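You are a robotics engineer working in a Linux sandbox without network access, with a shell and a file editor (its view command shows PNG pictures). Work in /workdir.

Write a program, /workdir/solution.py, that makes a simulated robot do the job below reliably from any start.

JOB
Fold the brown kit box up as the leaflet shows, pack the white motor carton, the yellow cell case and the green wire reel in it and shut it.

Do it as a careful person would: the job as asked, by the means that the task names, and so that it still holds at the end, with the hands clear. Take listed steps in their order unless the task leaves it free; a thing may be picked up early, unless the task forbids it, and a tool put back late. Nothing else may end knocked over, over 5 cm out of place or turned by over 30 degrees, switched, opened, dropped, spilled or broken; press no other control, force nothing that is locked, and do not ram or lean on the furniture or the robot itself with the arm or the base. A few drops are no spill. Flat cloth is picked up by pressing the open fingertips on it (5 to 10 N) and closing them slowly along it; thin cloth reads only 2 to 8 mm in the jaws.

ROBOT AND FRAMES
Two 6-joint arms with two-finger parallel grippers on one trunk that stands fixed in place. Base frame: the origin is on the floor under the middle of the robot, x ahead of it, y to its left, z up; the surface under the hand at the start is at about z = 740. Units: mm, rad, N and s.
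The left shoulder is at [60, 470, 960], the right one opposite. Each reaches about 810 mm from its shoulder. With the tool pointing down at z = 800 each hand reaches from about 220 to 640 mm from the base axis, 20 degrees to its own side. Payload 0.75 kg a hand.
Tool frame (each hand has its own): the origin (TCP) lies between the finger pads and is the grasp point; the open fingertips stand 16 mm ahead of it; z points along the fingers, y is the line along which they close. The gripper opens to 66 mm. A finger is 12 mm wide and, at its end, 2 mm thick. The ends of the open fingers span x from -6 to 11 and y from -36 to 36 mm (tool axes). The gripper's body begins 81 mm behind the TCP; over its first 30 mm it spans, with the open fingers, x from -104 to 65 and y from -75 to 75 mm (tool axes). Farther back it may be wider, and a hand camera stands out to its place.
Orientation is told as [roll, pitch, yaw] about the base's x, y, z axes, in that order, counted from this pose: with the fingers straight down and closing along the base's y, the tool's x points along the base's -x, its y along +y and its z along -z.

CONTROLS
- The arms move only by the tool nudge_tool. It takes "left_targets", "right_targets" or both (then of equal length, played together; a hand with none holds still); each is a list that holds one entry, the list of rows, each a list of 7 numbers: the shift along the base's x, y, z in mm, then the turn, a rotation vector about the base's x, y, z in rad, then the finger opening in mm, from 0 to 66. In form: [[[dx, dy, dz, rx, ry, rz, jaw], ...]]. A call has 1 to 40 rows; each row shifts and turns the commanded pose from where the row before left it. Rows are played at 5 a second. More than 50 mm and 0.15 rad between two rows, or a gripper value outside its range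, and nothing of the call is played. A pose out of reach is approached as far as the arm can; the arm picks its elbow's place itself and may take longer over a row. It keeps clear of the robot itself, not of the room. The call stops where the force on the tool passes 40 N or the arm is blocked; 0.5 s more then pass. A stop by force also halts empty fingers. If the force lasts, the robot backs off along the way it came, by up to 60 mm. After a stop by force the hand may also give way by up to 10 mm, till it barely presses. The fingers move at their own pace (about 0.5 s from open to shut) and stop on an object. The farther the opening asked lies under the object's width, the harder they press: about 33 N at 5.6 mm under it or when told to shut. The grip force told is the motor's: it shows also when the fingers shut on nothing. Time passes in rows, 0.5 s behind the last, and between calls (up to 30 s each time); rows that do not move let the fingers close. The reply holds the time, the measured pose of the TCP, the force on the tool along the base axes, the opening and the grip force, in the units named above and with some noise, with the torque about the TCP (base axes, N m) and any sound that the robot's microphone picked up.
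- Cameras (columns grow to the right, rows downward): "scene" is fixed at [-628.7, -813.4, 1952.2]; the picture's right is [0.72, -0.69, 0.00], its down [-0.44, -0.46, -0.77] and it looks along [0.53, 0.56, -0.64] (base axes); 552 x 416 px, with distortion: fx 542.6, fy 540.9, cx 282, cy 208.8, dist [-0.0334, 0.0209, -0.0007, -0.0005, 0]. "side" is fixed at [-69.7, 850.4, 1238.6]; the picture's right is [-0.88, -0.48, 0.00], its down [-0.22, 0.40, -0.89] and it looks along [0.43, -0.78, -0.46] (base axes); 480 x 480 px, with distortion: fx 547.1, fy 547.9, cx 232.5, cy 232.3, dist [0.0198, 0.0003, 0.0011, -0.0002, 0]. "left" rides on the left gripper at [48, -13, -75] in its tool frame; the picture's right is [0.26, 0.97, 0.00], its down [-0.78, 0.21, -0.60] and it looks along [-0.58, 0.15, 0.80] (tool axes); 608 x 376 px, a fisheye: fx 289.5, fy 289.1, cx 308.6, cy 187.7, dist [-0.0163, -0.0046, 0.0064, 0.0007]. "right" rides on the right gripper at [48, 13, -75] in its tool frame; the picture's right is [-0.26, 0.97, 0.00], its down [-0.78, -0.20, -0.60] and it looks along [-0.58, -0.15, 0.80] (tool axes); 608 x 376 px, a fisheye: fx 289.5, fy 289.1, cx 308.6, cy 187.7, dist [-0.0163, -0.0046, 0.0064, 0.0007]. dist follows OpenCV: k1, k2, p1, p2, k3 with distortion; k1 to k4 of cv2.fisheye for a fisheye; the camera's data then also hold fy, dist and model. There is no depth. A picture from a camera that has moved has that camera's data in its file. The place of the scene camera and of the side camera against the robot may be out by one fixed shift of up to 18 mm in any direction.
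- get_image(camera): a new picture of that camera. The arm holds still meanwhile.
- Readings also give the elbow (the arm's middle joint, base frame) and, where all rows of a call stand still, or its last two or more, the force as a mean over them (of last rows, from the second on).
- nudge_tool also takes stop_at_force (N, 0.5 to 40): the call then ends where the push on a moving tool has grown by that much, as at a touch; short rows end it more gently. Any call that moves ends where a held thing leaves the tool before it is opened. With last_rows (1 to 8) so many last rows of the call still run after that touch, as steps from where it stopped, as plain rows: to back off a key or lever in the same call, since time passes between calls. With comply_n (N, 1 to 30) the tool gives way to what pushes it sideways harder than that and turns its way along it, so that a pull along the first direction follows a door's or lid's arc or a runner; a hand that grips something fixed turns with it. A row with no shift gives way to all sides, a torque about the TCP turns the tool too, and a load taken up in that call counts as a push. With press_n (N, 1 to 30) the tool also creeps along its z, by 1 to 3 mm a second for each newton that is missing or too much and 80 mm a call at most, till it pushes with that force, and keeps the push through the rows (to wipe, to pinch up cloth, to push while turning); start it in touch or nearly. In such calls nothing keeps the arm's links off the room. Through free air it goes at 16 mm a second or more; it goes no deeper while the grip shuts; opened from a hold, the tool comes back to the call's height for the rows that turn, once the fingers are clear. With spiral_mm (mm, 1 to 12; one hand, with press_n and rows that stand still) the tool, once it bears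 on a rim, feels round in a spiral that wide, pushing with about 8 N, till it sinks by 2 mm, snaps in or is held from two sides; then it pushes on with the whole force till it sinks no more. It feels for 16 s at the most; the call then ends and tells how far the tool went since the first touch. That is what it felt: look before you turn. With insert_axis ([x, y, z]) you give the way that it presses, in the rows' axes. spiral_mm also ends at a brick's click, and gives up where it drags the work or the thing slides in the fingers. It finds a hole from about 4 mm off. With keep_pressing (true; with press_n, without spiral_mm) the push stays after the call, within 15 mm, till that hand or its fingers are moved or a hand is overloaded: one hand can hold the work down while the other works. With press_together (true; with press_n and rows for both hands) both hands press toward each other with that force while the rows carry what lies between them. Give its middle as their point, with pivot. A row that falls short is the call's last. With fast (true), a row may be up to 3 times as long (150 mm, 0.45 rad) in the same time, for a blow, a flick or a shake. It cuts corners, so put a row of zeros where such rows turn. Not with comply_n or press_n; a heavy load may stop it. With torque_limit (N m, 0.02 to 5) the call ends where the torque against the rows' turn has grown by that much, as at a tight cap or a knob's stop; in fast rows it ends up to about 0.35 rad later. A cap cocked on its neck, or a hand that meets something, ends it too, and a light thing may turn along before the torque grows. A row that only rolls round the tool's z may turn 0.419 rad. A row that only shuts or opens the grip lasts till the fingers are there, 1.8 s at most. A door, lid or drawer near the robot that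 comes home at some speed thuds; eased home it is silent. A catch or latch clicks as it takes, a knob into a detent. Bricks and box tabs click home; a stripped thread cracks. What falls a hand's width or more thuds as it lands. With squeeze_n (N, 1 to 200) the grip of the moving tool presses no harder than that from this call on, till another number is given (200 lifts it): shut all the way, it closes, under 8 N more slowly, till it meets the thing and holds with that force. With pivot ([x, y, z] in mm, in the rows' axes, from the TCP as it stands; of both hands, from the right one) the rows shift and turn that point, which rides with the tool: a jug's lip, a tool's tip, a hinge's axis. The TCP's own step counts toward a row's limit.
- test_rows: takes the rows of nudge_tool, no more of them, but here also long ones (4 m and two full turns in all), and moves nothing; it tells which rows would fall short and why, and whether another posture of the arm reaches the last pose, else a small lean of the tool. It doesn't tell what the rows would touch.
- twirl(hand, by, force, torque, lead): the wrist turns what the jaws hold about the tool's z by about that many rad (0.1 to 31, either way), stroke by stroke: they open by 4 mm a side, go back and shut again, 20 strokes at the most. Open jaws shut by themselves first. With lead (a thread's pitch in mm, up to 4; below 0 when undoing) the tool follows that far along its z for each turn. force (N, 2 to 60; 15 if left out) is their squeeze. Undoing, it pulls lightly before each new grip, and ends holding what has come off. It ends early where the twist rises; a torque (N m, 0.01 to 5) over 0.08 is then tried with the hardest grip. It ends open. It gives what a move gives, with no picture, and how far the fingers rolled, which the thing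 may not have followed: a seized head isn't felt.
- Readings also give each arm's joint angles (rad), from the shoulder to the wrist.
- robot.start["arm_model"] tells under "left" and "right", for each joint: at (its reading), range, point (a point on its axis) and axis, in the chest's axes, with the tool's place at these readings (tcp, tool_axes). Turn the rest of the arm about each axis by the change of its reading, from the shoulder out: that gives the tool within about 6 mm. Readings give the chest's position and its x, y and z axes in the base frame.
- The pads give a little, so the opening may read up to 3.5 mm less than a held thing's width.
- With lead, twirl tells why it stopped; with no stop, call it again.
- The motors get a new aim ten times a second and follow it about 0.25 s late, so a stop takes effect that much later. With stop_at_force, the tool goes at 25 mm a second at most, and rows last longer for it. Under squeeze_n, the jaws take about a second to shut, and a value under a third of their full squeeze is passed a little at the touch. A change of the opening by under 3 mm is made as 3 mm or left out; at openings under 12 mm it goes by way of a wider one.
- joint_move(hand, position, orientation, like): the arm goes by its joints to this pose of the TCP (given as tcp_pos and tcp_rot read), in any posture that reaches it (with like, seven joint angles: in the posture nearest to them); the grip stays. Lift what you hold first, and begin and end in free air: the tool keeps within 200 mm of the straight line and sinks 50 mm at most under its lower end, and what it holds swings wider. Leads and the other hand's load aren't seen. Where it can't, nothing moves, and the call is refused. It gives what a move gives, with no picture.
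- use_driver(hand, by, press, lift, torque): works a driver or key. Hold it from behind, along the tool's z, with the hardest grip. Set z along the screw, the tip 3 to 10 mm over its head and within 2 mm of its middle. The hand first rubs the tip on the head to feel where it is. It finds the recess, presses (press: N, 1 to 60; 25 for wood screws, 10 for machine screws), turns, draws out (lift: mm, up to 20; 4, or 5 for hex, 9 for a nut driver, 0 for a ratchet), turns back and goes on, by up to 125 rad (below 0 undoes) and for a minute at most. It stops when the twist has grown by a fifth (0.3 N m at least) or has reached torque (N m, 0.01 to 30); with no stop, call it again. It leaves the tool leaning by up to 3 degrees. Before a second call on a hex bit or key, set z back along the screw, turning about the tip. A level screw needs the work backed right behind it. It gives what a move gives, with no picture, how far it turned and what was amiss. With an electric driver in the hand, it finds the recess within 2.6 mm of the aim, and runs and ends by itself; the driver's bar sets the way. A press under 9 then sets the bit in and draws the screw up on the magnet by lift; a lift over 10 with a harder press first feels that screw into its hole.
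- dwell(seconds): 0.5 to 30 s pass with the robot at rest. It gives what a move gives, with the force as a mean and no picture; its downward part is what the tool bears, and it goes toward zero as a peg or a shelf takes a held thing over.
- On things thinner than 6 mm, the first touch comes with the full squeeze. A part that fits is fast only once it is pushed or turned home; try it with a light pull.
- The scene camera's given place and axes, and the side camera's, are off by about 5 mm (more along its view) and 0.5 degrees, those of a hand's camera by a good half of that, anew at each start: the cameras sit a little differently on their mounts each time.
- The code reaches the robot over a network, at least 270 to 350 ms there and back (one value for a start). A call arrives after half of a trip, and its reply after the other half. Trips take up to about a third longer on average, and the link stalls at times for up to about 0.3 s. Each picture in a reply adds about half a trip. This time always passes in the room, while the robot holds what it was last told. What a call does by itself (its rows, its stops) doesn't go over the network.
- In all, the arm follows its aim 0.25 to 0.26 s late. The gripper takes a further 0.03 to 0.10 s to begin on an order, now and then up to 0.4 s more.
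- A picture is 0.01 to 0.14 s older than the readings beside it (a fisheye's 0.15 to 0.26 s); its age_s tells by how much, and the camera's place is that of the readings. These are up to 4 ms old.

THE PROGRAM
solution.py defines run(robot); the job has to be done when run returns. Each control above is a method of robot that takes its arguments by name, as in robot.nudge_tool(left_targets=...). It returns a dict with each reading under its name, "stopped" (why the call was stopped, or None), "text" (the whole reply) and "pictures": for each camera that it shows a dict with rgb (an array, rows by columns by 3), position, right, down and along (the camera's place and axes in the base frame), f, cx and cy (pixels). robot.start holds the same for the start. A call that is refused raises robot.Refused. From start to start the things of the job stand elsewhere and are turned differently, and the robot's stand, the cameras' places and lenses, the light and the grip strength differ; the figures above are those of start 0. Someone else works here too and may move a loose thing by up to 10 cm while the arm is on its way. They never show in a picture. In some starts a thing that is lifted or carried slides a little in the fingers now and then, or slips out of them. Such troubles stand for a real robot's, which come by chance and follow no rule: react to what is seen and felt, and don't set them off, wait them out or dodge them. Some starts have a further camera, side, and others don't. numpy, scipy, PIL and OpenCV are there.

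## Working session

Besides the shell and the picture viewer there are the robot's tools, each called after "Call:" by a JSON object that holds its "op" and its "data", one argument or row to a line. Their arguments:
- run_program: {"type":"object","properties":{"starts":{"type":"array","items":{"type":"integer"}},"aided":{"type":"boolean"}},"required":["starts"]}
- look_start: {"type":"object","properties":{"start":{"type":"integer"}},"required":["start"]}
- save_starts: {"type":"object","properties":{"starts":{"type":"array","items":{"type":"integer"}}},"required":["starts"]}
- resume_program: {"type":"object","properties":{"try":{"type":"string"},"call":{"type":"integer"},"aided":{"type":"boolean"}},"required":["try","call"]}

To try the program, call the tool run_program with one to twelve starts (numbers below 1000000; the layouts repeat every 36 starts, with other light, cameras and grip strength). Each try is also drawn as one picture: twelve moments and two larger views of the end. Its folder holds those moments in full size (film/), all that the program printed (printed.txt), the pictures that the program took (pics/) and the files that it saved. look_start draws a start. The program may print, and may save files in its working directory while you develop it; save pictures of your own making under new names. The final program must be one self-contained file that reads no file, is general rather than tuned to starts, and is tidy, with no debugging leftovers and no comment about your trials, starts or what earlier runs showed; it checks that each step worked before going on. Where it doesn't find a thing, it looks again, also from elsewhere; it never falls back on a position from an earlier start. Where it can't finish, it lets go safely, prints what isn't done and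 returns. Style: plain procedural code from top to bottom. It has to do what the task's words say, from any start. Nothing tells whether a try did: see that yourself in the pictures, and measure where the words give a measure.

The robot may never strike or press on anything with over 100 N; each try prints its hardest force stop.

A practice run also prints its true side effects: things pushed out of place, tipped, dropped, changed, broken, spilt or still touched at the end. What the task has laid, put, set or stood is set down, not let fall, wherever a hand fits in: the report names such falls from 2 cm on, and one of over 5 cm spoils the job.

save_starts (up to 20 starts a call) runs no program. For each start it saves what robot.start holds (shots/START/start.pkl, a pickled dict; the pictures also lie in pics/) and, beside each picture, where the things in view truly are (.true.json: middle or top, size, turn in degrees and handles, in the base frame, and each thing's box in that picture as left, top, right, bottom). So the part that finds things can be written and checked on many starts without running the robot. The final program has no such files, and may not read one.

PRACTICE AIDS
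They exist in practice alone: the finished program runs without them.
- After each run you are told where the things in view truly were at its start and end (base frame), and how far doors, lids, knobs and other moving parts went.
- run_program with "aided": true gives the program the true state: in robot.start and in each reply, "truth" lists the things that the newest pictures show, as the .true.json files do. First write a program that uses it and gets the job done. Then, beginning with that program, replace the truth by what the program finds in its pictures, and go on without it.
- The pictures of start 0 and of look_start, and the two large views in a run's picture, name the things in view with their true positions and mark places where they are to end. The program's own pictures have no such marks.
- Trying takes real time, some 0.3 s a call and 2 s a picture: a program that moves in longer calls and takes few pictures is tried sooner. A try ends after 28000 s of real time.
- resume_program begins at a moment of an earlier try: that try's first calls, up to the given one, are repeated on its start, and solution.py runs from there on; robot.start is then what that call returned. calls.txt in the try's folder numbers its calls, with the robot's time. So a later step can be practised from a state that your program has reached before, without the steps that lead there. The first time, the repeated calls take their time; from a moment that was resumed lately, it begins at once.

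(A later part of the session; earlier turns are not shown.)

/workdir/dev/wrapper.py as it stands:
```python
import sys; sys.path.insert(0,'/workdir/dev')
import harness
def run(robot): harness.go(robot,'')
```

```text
truly, at the start (base frame, mm): brown kit box middle [477.0, 27.0, 741.0], turned -178.0 degrees; white motor carton middle [307.0, 267.0, 755.0], turned 98.0 degrees; brown kit box inside top [477.0, 25.0, 743.0], turned -178.0 degrees; yellow cell case middle [330.0, -466.0, 751.0], turned 97.0 degrees; green wire reel middle [425.0, 260.0, 754.0], turned 21.0 degrees; brown kit box inner wall middle [472.0, 198.0, 741.0], turned to 0.0 degrees (shut 90.0, open 0.0); brown kit box wall top middle [473.0, 171.0, 741.0], turned to -0.0 degrees (shut 90.0, open 0.0); brown kit box front wall middle [473.0, 143.0, 741.0], turned to -0.0 degrees (shut 90.0, open 0.0); brown kit box right front ear middle [362.0, 141.0, 741.0], turned to -0.0 degrees (shut 90.0, open 0.0); brown kit box left front ear middle [584.0, 147.0, 741.0], turned to -0.0 degrees (shut 90.0, open 0.0); brown kit box right back ear middle [369.0, -92.0, 741.0], turned to 0.0 degrees (shut 90.0, open 0.0); brown kit box right lid wing middle [383.0, -207.0, 741.0], turned to 0.0 degrees (shut 90.0, open 0.0); brown kit box right side middle [366.0, 23.0, 741.0], turned to 0.0 degrees (shut 90.0, open 0.0); brown kit box back wall middle [480.0, -90.0, 741.0], turned to -0.0 degrees (shut 90.0, open 0.0); brown kit box lid middle [484.0, -201.0, 741.0], turned to 0.0 degrees (shut 90.0, open 0.0); brown kit box left side middle [588.0, 30.0, 741.0], turned to 0.0 degrees (shut 90.0, open 0.0)
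truly, at the end (base frame, mm): brown kit box middle [460.0, 21.0, 741.0], turned 92.0 degrees; white motor carton middle [474.0, 53.0, 758.0], turned 2.0 degrees; brown kit box inside top [459.0, 21.0, 743.0], turned 92.0 degrees; yellow cell case middle [478.0, -14.0, 754.0], turned 1.0 degrees; green wire reel middle [405.0, 20.0, 757.0], turned 33.0 degrees; brown kit box right lid wing middle [456.0, 104.0, 769.0], turned to 88.0 degrees (shut 90.0, open 0.0); brown kit box right side middle [458.0, 107.0, 766.0], turned to 90.5 degrees (shut 90.0, open 0.0); brown kit box left lid wing middle [460.0, -62.0, 769.0], turned to 88.1 degrees (shut 90.0, open 0.0); brown kit box left side middle [463.0, -65.0, 766.0], turned to 91.2 degrees (shut 90.0, open 0.0); brown kit box right back ear middle [370.0, 77.0, 766.0], turned to 89.6 degrees (shut 90.0, open 0.0); brown kit box left back ear middle [374.0, -40.0, 765.0], turned to 89.6 degrees (shut 90.0, open 0.0); brown kit box right front ear middle [547.0, 81.0, 766.0], turned to 89.6 degrees (shut 90.0, open 0.0); brown kit box lid middle [455.0, 21.0, 788.0], turned to 91.7 degrees (shut 90.0, open 0.0); brown kit box left front ear middle [550.0, -33.0, 765.0], turned to 89.6 degrees (shut 90.0, open 0.0); brown kit box back wall middle [369.0, 18.0, 766.0], turned to 90.0 degrees (shut 90.0, open 0.0); brown kit box wall top middle [549.0, 24.0, 791.0], turned to 87.6 degrees (shut 90.0, open 0.0)
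truly, parts that move: brown kit box inner wall turns from 90 (shut) to 0 (open) degrees: 0 at the start, 0 to 138.5 on the way, 91.5 at the end; brown kit box wall top turns from 90 (shut) to 0 (open) degrees: -0 at the start, -0.1 to 90.1 on the way, 87.6 at the end; brown kit box front wall turns from 90 (shut) to 0 (open) degrees: -0 at the start, -9.3 to 90.7 on the way, 89.4 at the end; brown kit box right front ear turns from 90 (shut) to 0 (open) degrees: -0 at the start, -69.6 to 154.8 on the way, 89.6 at the end; brown kit box left front ear turns from 90 (shut) to 0 (open) degrees: -0 at the start, -74.4 to 155.7 on the way, 89.6 at the end; brown kit box right back ear turns from 90 (shut) to 0 (open) degrees: 0 at the start, -69.6 to 155.4 on the way, 89.6 at the end; brown kit box right lid wing turns from 90 (shut) to 0 (open) degrees: 0 at the start, 0 to 129.8 on the way, 88 at the end; brown kit box right side turns from 90 (shut) to 0 (open) degrees: 0 at the start, 0 to 158.2 on the way, 90.5 at the end
moving the wire reel aside: the wire reel is not in the fingers
folding the side+ panel: the side+ panel slipped from the fingers
pressing the tabs home: stopped in row 3 (right hand): the force on the tool passed its limit at 40 N (the readings are from after the stop); the commanded pose is now the measured one
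The box is folded, packed and shut.

start 125: the program ran to its end; ended at 1194 s after 612 calls; force stops 0; side effects: none; picture: runs/153_start125/film.png
truly, at the start (base frame, mm): brown kit box middle [399.0, 87.0, 741.0], turned 161.0 degrees; white motor carton middle [550.0, 373.0, 755.0], turned -135.0 degrees; brown kit box inside top [398.0, 85.0, 743.0], turned 161.0 degrees; yellow cell case middle [480.0, -291.0, 751.0], turned -75.0 degrees; green wire reel middle [351.0, 407.0, 754.0], turned 50.0 degrees; brown kit box right front ear middle [332.0, 234.0, 741.0], turned to -0.0 degrees (shut 90.0, open 0.0); brown kit box wall top middle [445.0, 223.0, 741.0], turned to -0.0 degrees (shut 90.0, open 0.0); brown kit box front wall middle [436.0, 197.0, 741.0], turned to -0.0 degrees (shut 90.0, open 0.0); brown kit box inner wall middle [454.0, 249.0, 741.0], turned to 0.0 degrees (shut 90.0, open 0.0); brown kit box right side middle [294.0, 123.0, 741.0], turned to 0.0 degrees (shut 90.0, open 0.0); brown kit box right back ear middle [256.0, 13.0, 741.0], turned to 0.0 degrees (shut 90.0, open 0.0); brown kit box back wall middle [361.0, -23.0, 741.0], turned to -0.0 degrees (shut 90.0, open 0.0); brown kit box right lid wing middle [229.0, -99.0, 741.0], turned to 0.0 degrees (shut 90.0, open 0.0); brown kit box lid middle [326.0, -128.0, 741.0], turned to 0.0 degrees (shut 90.0, open 0.0); brown kit box left front ear middle [542.0, 162.0, 741.0], turned to -0.0 degrees (shut 90.0, open 0.0); brown kit box left back ear middle [467.0, -58.0, 741.0], turned to 0.0 degrees (shut 90.0, open 0.0)
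truly, at the end (base frame, mm): brown kit box middle [463.0, 13.0, 741.0], turned 90.0 degrees; white motor carton middle [480.0, 46.0, 758.0], turned 0.0 degrees; brown kit box inside top [461.0, 13.0, 743.0], turned 90.0 degrees; yellow cell case middle [483.0, -19.0, 754.0], turned -180.0 degrees; green wire reel middle [408.0, 15.0, 757.0], turned 66.0 degrees; brown kit box right lid wing middle [460.0, 96.0, 769.0], turned to 87.9 degrees (shut 90.0, open 0.0); brown kit box right side middle [462.0, 100.0, 766.0], turned to 90.4 degrees (shut 90.0, open 0.0); brown kit box left lid wing middle [461.0, -69.0, 769.0], turned to 88.1 degrees (shut 90.0, open 0.0); brown kit box left side middle [463.0, -72.0, 766.0], turned to 91.3 degrees (shut 90.0, open 0.0); brown kit box right back ear middle [374.0, 72.0, 766.0], turned to 89.6 degrees (shut 90.0, open 0.0); brown kit box left back ear middle [375.0, -45.0, 765.0], turned to 89.6 degrees (shut 90.0, open 0.0); brown kit box right front ear middle [551.0, 71.0, 766.0], turned to 89.6 degrees (shut 90.0, open 0.0); brown kit box lid middle [458.0, 13.0, 788.0], turned to 91.9 degrees (shut 90.0, open 0.0); brown kit box left front ear middle [552.0, -43.0, 765.0], turned to 89.6 degrees (shut 90.0, open 0.0); brown kit box back wall middle [371.0, 13.0, 766.0], turned to 89.7 degrees (shut 90.0, open 0.0); brown kit box wall top middle [551.0, 14.0, 791.0], turned to 86.3 degrees (shut 90.0, open 0.0)
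truly, parts that move: brown kit box right front ear turns from 90 (shut) to 0 (open) degrees: -0 at the start, -74.7 to 154.5 on the way, 89.6 at the end; brown kit box wall top turns from 90 (shut) to 0 (open) degrees: -0 at the start, -0.1 to 89.6 on the way, 86.3 at the end; brown kit box front wall turns from 90 (shut) to 0 (open) degrees: -0 at the start, -7.3 to 90.7 on the way, 89.4 at the end; brown kit box inner wall turns from 90 (shut) to 0 (open) degrees: 0 at the start, 0 to 139.4 on the way, 92.9 at the end; brown kit box right side turns from 90 (shut) to 0 (open) degrees: 0 at the start, 0 to 159.8 on the way, 90.4 at the end; brown kit box right back ear turns from 90 (shut) to 0 (open) degrees: 0 at the start, -74.6 to 155.1 on the way, 89.6 at the end; brown kit box back wall turns from 90 (shut) to 0 (open) degrees: -0 at the start, -2.3 to 90.5 on the way, 89.7 at the end; brown kit box right lid wing turns from 90 (shut) to 0 (open) degrees: 0 at the start, 0 to 128.7 on the way, 87.9 at the end
The box is folded, packed and shut.
```

```bash
cd /workdir; sed -n '/^# -* shutting/,/^# -* the job/p' final.py; sed -n '/^def shut()/,/^def let_go/p' final.py | head -40; sed -n '/^def work(/,/^def fold(/p' final.py; cp dev/wrapper.py solution.py
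```

```text
# ---------------------------------------------------------------- shutting

def lower_lid():
    """Each hand forks a wing: the rear fingertip carries the lid over while the front one folds the wing in."""
    def fork(hand, back, lid, along, outside, x, toward, tilt, roll, squeeze=0):
        """The rear fingertip so far along the lid, outside it and to the side; the hand leans in from that side."""
        s = SIDE[hand]
        axes = turn('x', max(back + lid, 117) - 125) @ lean(90 + s * toward, tilt, s * roll)
        rear = on_lid(back, lid, along, outside) + [s * x, 0, 0]
        return pose(rear + 30 * s * axes[:, 1], axes, 60, (-s * squeeze, 0, 0))

    def both(keys, steps):
        follow({hand: [fork(hand, *key) for key in between(keys, steps)] for hand in SIDE}, squeeze_n=200)

    back, lid = BOX['back'] - 2, min(BOX['lid'] - 2, 30)
    start = back, lid, 135, 13, 120, 82, 63, -94
    if BOX['lid'] < 33:
        rise = [(back, lid, 135, 13, 70, 82, 63, -94), (58, 22, 125, 13, 70, 94, 49, -88),
                (75, 25, 108, 6, 68, 108, 41, -86), (86, 26, 94, 3, 64, 108, 41, -72)]
        over = [(90, 27, 90), (90, 56, 90)]
    else:   # a lid that has sprung open again leans further, so its wings have to go in sooner
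        rise, over = [(back, 38, 120, 13, 70, 94, 49, -88)], [(55, 44, 90), (65, 42, 93), (90, 40, 93), (90, 56, 90)]
    for hand in SIDE:
        travel({hand: fork(hand, *start)}, 900)
    both([start, *rise, (*over[0], 3, 58, 108, 41, -68)], 4)
    both([(*over[0], 3, x, 108, 41, -68, squeeze) for x, squeeze in ((58, 0), (46, 1), (34, 3))], 4)
    both([(*key, 3, 34, 108, 41, -68, 3) for key in over], 12)
    BOX.update(back=90, lid=71)
    both([(90, 56, 90, 3, 34, 108, 41, -68), (90, 56, 90, 3, 50, 108, 41, -66),
          (90, 63, 102, 3, 54, 108, 41, -52), (90, 72, 115, 3, 54, 108, 41, -42),
          (90, 72, 115, 12, 62, 108, 41, -42), (90, 72, 115, 55, 85, 108, 41, -42)], 4)


def tuck_flap():
    """With one fingertip on the lid, the other pad steers the flap in behind the front wall; then it presses shut."""
    def at(lid, outside=0, clear=0, force=0):
        """The jaws open as the lid levels out, lest they pinch its end and hold it up."""
        _, y, z = on_lid(90, lid, 173)
        jaw = 52 + 4 * (lid > 71) + 10 * (lid > 80)
        z += 4.8 + clear - (jaw - 1.5 - outside) / np.tan(np.radians(lid))
        return pose([42, y + jaw / 2 - 1.5 - outside, z], lean(180, 42), jaw, (0, 0, -force))

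    lid = min(BOX['lid'], 73)
    travel({'left': at(lid, 22, 35)}, 900)
    follow({'left': [at(lid, *key) for key in between([(22, 35), (20, 3), (5, 3), (-2, 2)], 3)]
            + [at(angle, -2, 0, 2) for angle in np.r_[lid:73:2, 73:81, 80]]
            + [at(angle, outside, 0, 3) for angle, outside in ((81, 7), (82, 8), (84, 8), (86, 8), (88, 8), (90, 8))]
            + [at(90, 8, 0, force) for force in (5, 7, 7, 7)]})
    BOX['lid'] = 89
    follow({'left': [at(90, outside, clear) for outside, clear in ((8, 0), (8, 8), (12, 25), (20, 50), (20, 70))]})


def press_shut():
    """Presses the lid and then the front wall's top down; tells whether both lay as high as on a shut box."""
    def at(z, share=0):
        return world([40, y, z]), axes, 0, (0, 0, -force * share)

    axes, heights = eased('left', world([40, -86, 35]), turned(lean(180, 25, -90)))[1], []
    for y, force in ((-62, 9), (-86, 24)):
        travel({'left': at(80)}, TABLE + 85)
        follow({'left': [at(70), at(62), at(56), at(54, 0.3), at(53, 0.6), at(53, 0.8)] + [at(53, 1)] * 3},
               squeeze_n=200)
        heights.append(fingertips('left')[2])
        follow({'left': [at(53, 0.5), at(54), at(62), at(80)]})
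    return heights[0] < 58 and heights[1] > 46


# ---------------------------------------------------------------- the job
def shut():
    """Lowers the lid with its wings inside, tucks the flap in and presses it shut."""
    def step(attempt):
        LINK['pressed'] = False
        if BOX['back'] > 80 and BOX['lid'] > 84:
            LINK['pressed'] = press_shut()
        elif BOX['back'] > 80 and BOX['lid'] > 60:
            tuck_flap()
        elif BOX['back'] > 80:
            BOX.update(back=48, lid=40)
        else:
            bring_to({**TRAY, 'x': TRAY['x'] + 8 * min(attempt, 2)}, 7)   # the stand may have been in a hand's way
            lower_lid()

    def is_shut():
        """The lid lay low under the finger, it has stayed down, and it hides every item."""
        return LINK['pressed'] and BOX['back'] > 80 and BOX['lid'] >= 86 and len(unpacked()) == len(ITEMS)

    work('shutting the lid', is_shut, step, ['back'], 9)
    travel({'left': post('left')})


def run(robot):
    LINK.update(robot=robot, reply=robot.start, heard='', packed=False, pressed=False)
    take_over(1)
    try:
        clear_the_way(calibrate())
        fold_tray()
        fold_lid()
        pack()
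        shut()
        print('The box is folded, packed and shut.')
    except Trouble as why:
        let_go()
        print(f'Not done: {why}.')
def work(what, done, step, changed=(), tries=3):
    """Does a step, with a fresh look after each go, until the pictures show that it has worked."""
    for attempt in range(tries):
        if done():
            return
        try:
            step(attempt)
        except Trouble as why:
            print(f'{what}: {why}')
            let_go()
        look(*changed)
    if not done():
        raise Trouble(f'{what} did not work')


def bring_to(place, within=10):
    """Slides the box to a place, where it lies within the hands' reach and clear of the robot's stand."""
    slide, changed = (slide_tray, ['back']) if BOX['back'] > 28 else (drag_blank, [])
    try:
        work('sliding the box into place', lambda: lies_at(place, within), lambda _: slide(place), changed, 6)
    except Trouble:
        if not lies_at(place, 16):
            raise


def fold(place, what, done, step, changed, tries=4):
```

View /workdir/runs/153_start118/film.png

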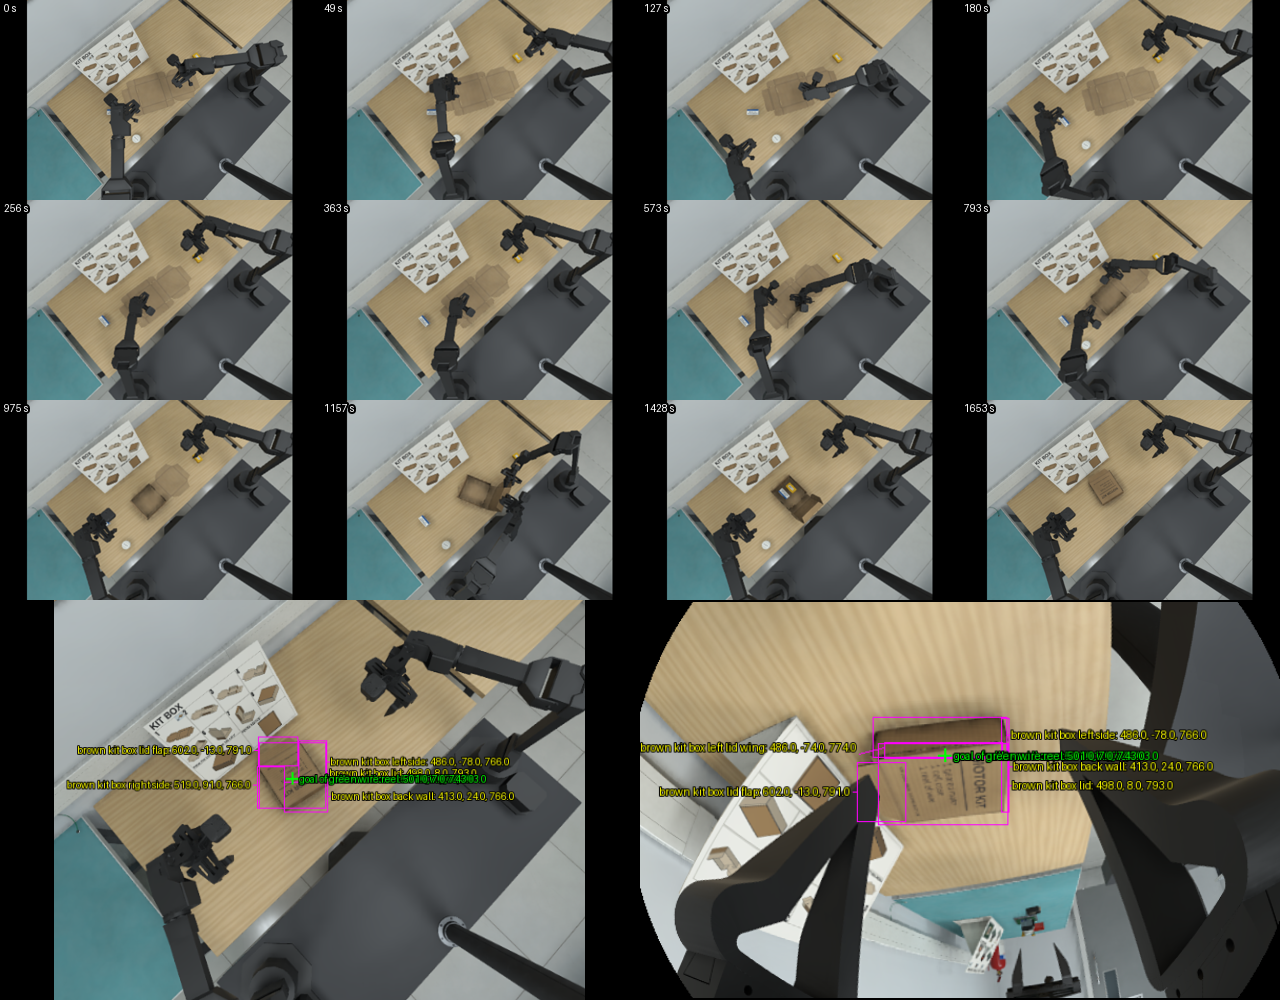

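Call:
{"op": "run_program", "data": {
  "starts": [118],
  "aided": true
}}

```text
start 118: the program ran to its end; ended at 1575 s after 837 calls; force stops 0; side effects: none; picture: runs/154_start118/film.png
truly, at the start (base frame, mm): brown kit box middle [461.0, 8.0, 741.0], turned 154.0 degrees; white motor carton middle [537.0, 289.0, 755.0], turned 47.0 degrees; brown kit box inside top [460.0, 7.0, 743.0], turned 154.0 degrees; yellow cell case middle [412.0, -428.0, 751.0], turned 173.0 degrees; green wire reel middle [292.0, 293.0, 754.0], turned -179.0 degrees; brown kit box right lid wing middle [268.0, -153.0, 741.0], turned to 0.0 degrees (shut 90.0, open 0.0); brown kit box lid middle [360.0, -195.0, 741.0], turned to 0.0 degrees (shut 90.0, open 0.0); brown kit box back wall middle [409.0, -96.0, 741.0], turned to -0.0 degrees (shut 90.0, open 0.0); brown kit box right back ear middle [310.0, -46.0, 741.0], turned to 0.0 degrees (shut 90.0, open 0.0); brown kit box right front ear middle [414.0, 163.0, 741.0], turned to -0.0 degrees (shut 90.0, open 0.0); brown kit box lid flap middle [313.0, -291.0, 741.0], turned to 0.0 degrees (shut 90.0, open 0.0); brown kit box left lid wing middle [449.0, -243.0, 741.0], turned to 0.0 degrees (shut 90.0, open 0.0); brown kit box right side middle [361.0, 58.0, 741.0], turned to 0.0 degrees (shut 90.0, open 0.0); brown kit box left back ear middle [509.0, -145.0, 741.0], turned to 0.0 degrees (shut 90.0, open 0.0); brown kit box wall top middle [525.0, 137.0, 741.0], turned to -0.0 degrees (shut 90.0, open 0.0); brown kit box front wall middle [513.0, 112.0, 741.0], turned to -0.0 degrees (shut 90.0, open 0.0)
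truly, at the end (base frame, mm): brown kit box middle [465.0, 13.0, 741.0], turned 91.0 degrees; white motor carton middle [484.0, 45.0, 758.0], turned -179.0 degrees; brown kit box inside top [463.0, 13.0, 743.0], turned 91.0 degrees; yellow cell case middle [484.0, -19.0, 754.0], turned 1.0 degrees; green wire reel middle [413.0, 11.0, 757.0], turned -149.0 degrees; brown kit box right lid wing middle [463.0, 95.0, 774.0], turned to 88.2 degrees (shut 90.0, open 0.0); brown kit box left lid wing middle [465.0, -70.0, 774.0], turned to 88.2 degrees (shut 90.0, open 0.0); brown kit box right side middle [464.0, 99.0, 766.0], turned to 91.1 degrees (shut 90.0, open 0.0); brown kit box left side middle [466.0, -73.0, 766.0], turned to 91.1 degrees (shut 90.0, open 0.0); brown kit box right back ear middle [376.0, 70.0, 765.0], turned to 89.6 degrees (shut 90.0, open 0.0); brown kit box left back ear middle [377.0, -47.0, 765.0], turned to 89.6 degrees (shut 90.0, open 0.0); brown kit box lid middle [460.0, 13.0, 793.0], turned to 88.6 degrees (shut 90.0, open 0.0); brown kit box right front ear middle [553.0, 70.0, 765.0], turned to 89.6 degrees (shut 90.0, open 0.0); brown kit box left front ear middle [554.0, -43.0, 765.0], turned to 89.6 degrees (shut 90.0, open 0.0); brown kit box back wall middle [374.0, 12.0, 766.0], turned to 89.9 degrees (shut 90.0, open 0.0); brown kit box wall top middle [554.0, 13.0, 791.0], turned to 88.1 degrees (shut 90.0, open 0.0)
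truly, parts that move: brown kit box right lid wing turns from 90 (shut) to 0 (open) degrees: 0 at the start, 0 to 128.9 on the way, 88.2 at the end; brown kit box lid turns from 90 (shut) to 0 (open) degrees: 0 at the start, -1.1 to 89.4 on the way, 88.6 at the end; brown kit box back wall turns from 90 (shut) to 0 (open) degrees: -0 at the start, -2.2 to 90.5 on the way, 89.9 at the end; brown kit box right back ear turns from 90 (shut) to 0 (open) degrees: 0 at the start, -74 to 153.6 on the way, 89.6 at the end; brown kit box right front ear turns from 90 (shut) to 0 (open) degrees: -0 at the start, -74 to 154.2 on the way, 89.6 at the end; brown kit box lid flap turns from 90 (shut) to 0 (open) degrees: 0 at the start, 0 to 31.2 on the way, 10.3 at the end; brown kit box left lid wing turns from 90 (shut) to 0 (open) degrees: 0 at the start, 0 to 127.7 on the way, 88.2 at the end; brown kit box right side turns from 90 (shut) to 0 (open) degrees: 0 at the start, 0 to 159.6 on the way, 91.1 at the end
moving the motor carton aside: the motor carton is not in the fingers
folding the side- panel: the side- panel slipped from the fingers
folding the side- panel: the side- panel slipped from the fingers
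folding the side- panel: the side- panel slipped from the fingers
folding the side- panel: the side- panel slipped from the fingers
The box is folded, packed and shut.
```

```bash
cd /workdir; grep -n "LOOK\|fold_lid_flap\|pinch_wing" runs/154_start118/log.txt | grep -v " go " | awk -F: '{ $1=""; print }' | sed 's/side+=[^ ]* side-=[^ ]*//; s/[fb]ear[+-]=[^ ]* //g; s/front=[^ ]* top=[^ ]* inner=[^ ]*//' | tail -22 | cut -c1-200; sed -n '/^def look(/,/^# -* folding/p' final.py; sed -n '/^def fit_lid\|^def read_panel\|^def find_angle/,+1p' final.py; sed -n '790,826p' final.py
```

```text
 558 LOOK () [420.7 61.2 180.5] err [-5.1 -0.3 0.2]  side+=92/91 side-=92/92 bear-=88/88?
 583 LOOK ('back',) [424.4 58.1 180.9] err [-5.4 -0.3 0.2]  back=40/41 lid=18/17 side+=92/91 side-=92/92? bear-=88/88?
 599 LOOK ('back',) [427.0 -11.9 115.9] err [-5.9 0.4 0.3]  back=40/40 lid=17/17 side+=92/91 side-=92/92 bear-=88/88
 607 pinch_wing 1179 r [102.5 188.6 156.5] d[0.5 0.3 0.3] r[0.0 0.2 -0.1] F[-10 5 0] g1.9  
 624 LOOK ('back', 'wing+') [427.8 -13.0 115.3] err [-5.7 0.3 0.2]  back=40/41 lid=18/17 side+=92/91 wing+=72/73 side-=92/91 bear-=88/88
 628 pinch_wing 1179 r [-51.3 176.8 137.9] d[0.7 -0.2 1.9] r[-0.4 -0.1 0.1] F[-1 0 1] g1.9  
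 632 fold_lid_flap 1219 l [-30.3 205.0 183.5] d[-4.3 18.0 18.9] r[0.3 2.2 -2.1] F[4 5 9] g10.0 | r [-52.2 172.4 136.2] d[-0.2 -4.6 0.2] r[0.3 -0.4 -1.0] F[3 -3 -2] g2.2  
 635 fold_lid_flap 1222 l [-44.1 206.0 236.9] d[-0.1 0.1 2.2] r[-0.1 -0.1 -0.1] F[0 -0 -5] g65.9  
 637 fold_lid_flap 1224 r [-147.0 176.6 135.8] d[1.0 -0.4 -0.2] r[-0.5 -0.3 -0.2] F[1 5 2] g55.9  
 639 fold_lid_flap 1226 l [-44.2 206.3 306.4] d[-0.2 0.4 1.7] r[-0.2 0.2 -0.2] F[13 -5 -4] g65.9  
 641 fold_lid_flap 1226 r [-148.3 176.6 206.2] d[-0.3 -0.4 0.1] r[-0.1 -0.3 -0.0] F[2 1 -5] g55.9  
 653 LOOK ('back', 'flap') [444.7 -20.1 112.0] err [-5.8 0.1 0.3]  back=40/38 lid=17/18 flap=86/19 side+=92/91 wing+=70/73 side-=92/91 bear-=88/88
 669 LOOK ('back',) [428.0 -11.1 115.9] err [-6.1 0.1 0.3]  back=40/38 lid=15/18 flap=86/19 side+=92/91 wing+=70/73 side-=92/91 bear-=88/88
 677 pinch_wing 1179 r [-101.7 172.1 120.5] d[0.3 -1.5 0.8] r[-0.0 -0.2 0.1] F[-1 2 0] g2.2  
 694 LOOK ('back', 'wing-') [427.8 -11.9 115.7] err [-5.8 0.6 0.6]  back=41/41 lid=16/16 flap=86/19 side+=92/91 wing+=71/73 side-=92/91 wing-=73/72
 710 LOOK ('back',) [461.0 13.7 90.1] err [-6.0 0.3 0.3]  back=41/41 lid=16/16 flap=86/19 side+=92/91 wing+=68/73 side-=92/91 wing-=69/72
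 729 LOOK () [461.1 13.4 90.2] err [-6.1 -0.0 0.1]  back=41/41? lid=16/16 flap=86/19 side+=92/91 wing+=68/73 side-=92/91 wing-=69/72
 751 LOOK () [461.1 13.4 90.2] err [-5.8 0.2 0.1]  back=41/41? lid=16/16 flap=86/19 side+=92/91 wing+=68/73 side-=92/91 wing-=69/72
 773 LOOK () [461.1 13.4 90.2] err [-6.2 0.6 0.2]  back=41/41? lid=16/16 flap=86/19 side+=92/91 wing+=68/73 side-=92/91 wing-=69/72
 798 LOOK ('back',) [466.5 12.6 90.3] err [-4.8 0.7 0.5]  back=89/90 lid=71/68 flap=86/19 side+=92/91 wing+=91/89 side-=92/91 wing-=91/90
 812 LOOK ('back',) [465.1 12.8 90.5] err [-5.7 -0.0 0.5]  back=90/90 lid=90/88 flap=86/19? side+=92/91 wing+=72/88 side-=92/91 wing-=75/88
 832 LOOK ('back',) [465.1 12.8 90.5] err [-6.2 -0.0 0.5]  back=90/90 lid=90/89 flap=86/19? side+=92/91 wing+=72/88 side-=92/91 wing-=74/88
def look(*changed):
    """Sees the box from both sides and updates its place and its creases; the named creases may stand anyhow."""
    further = [(90, 290)] if 'flap' in changed else []  # the raised lid's flap stands close to the robot
    for stands in ([(45,), *further, (90,)] if changed else [(90,)], [(20,), (60,), *further, (90,)]):
        views = []
        for stand in stands:
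            travel({hand: post(hand, *stand) for hand in SIDE})
            views += [filtered(take_picture(hand)) for hand in SIDE]
        box = locate(views)[0]
        for name in changed:
            box = max(likely_folds(views, box, name), key=lambda guess: match_score(views, guess, name))
        creases = [name for name in list(PANELS)[1:] if box[name] != BOX[name] or name in (*changed, 'back')]
        spread = {'x': 10, 'y': 10, 'yaw': 3, **{name: 2 for name in creases if abs(box[name]) > 20}}
        box, _, found, count = fit_box(views, box, spread, (6, 3))
        if found > 0.75 * count:
            LINK['seen'] = dict(box)
            BOX.update(box)
            return
    raise Trouble('the box is not to be seen')


def glance(hand):
    """Corrects the box's place from where this hand stands."""
    box, _, found, count = fit_box([filtered(take_picture(hand))], BOX, {'x': 6, 'y': 6, 'yaw': 1}, (16, 8, 4, 3))
    if found < 0.7 * count:
        raise Trouble('the box is not where it was')
    BOX.update(box)


# ---------------------------------------------------------------- folding
        family += [other] * (panel[0] in family)
    own = np.isin(MARK_PANEL, [list(PANELS).index(member) for member in family])
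    for view in views:
        search = edge_search(view, box, 1.5)
        matches = search['match'].max(1).clip(0, 1.4 - 0.4 * search['flat']) - 0.55
        score += matches @ (own[search['keep']] * np.minimum(search['facing'] / 0.25, 1) ** 2)
    return score * (0.4 if name == 'front' and box[name] > 80 else 1)


def likely_folds(views, box, name):
    """How a crease may stand; the front wall's three creases go together, as do back wall, lid and wings."""
    if name == 'front':
        names = 'front', 'top', 'inner'
        keys = [(0, 0, 0), (0, 1, 15), (15, 15, 40), (44, 52, 58), (52, 38, 78), (90, 86, 94)]
    elif name == 'back':
        names = 'back', 'lid', 'wing+', 'wing-'
        sprung = {(min(box['wing+'], most), min(box['wing-'], most)) for most in (25, 180)}
        keys = [(*key, *wings) for key in ((0, 0), (18, 8), (33, 12), (41, 16), (45, 28), (48, 40), (65, 42))
                for wings in sprung] + [(90, lid, 88, 88) for lid in (56, 71, 80, 90) if LINK['packed']]
    else:
        return [{**box, name: angle} for angle in np.arange(-48.0 if 'ear' in name else 0.0, 97, 3)]
    guesses = [{**box, **dict(zip(names, key))} for key in keys]
    if name == 'back':      # a lid that stands elsewhere than thought draws the whole box aside
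        guesses = [fit_box(views, guess, {'x': 10, 'y': 10}, (14, 7))[0] for guess in guesses]
    return [fit_box(views, guess, dict.fromkeys(names, 4), (10, 6, 3))[0] for guess in guesses]


def locate(views):
    """The box where it should be, else on its way there, else anywhere near; and the share of its edges that show."""
    steps = sorted(np.mgrid[-100:101:50, -100:101:50, -22:23:22].reshape(3, -1).T, key=np.linalg.norm)
    around = [{key: BOX[key] + change for key, change in zip(('x', 'y', 'yaw'), step)} for step in steps]
    best = BOX, 0
    for place in around[:1] + poses_between(BOX, LINK['seen'], 30) + around[1:]:
        box, _, found, count = fit_box(views, {**BOX, **place}, {'x': 20, 'y': 20, 'yaw': 6}, (24, 12, 6, 3))
        best = max(best, (box, found / (count + 10)), key=lambda fit: fit[1])
        if best[1] > 0.83:
            break
```

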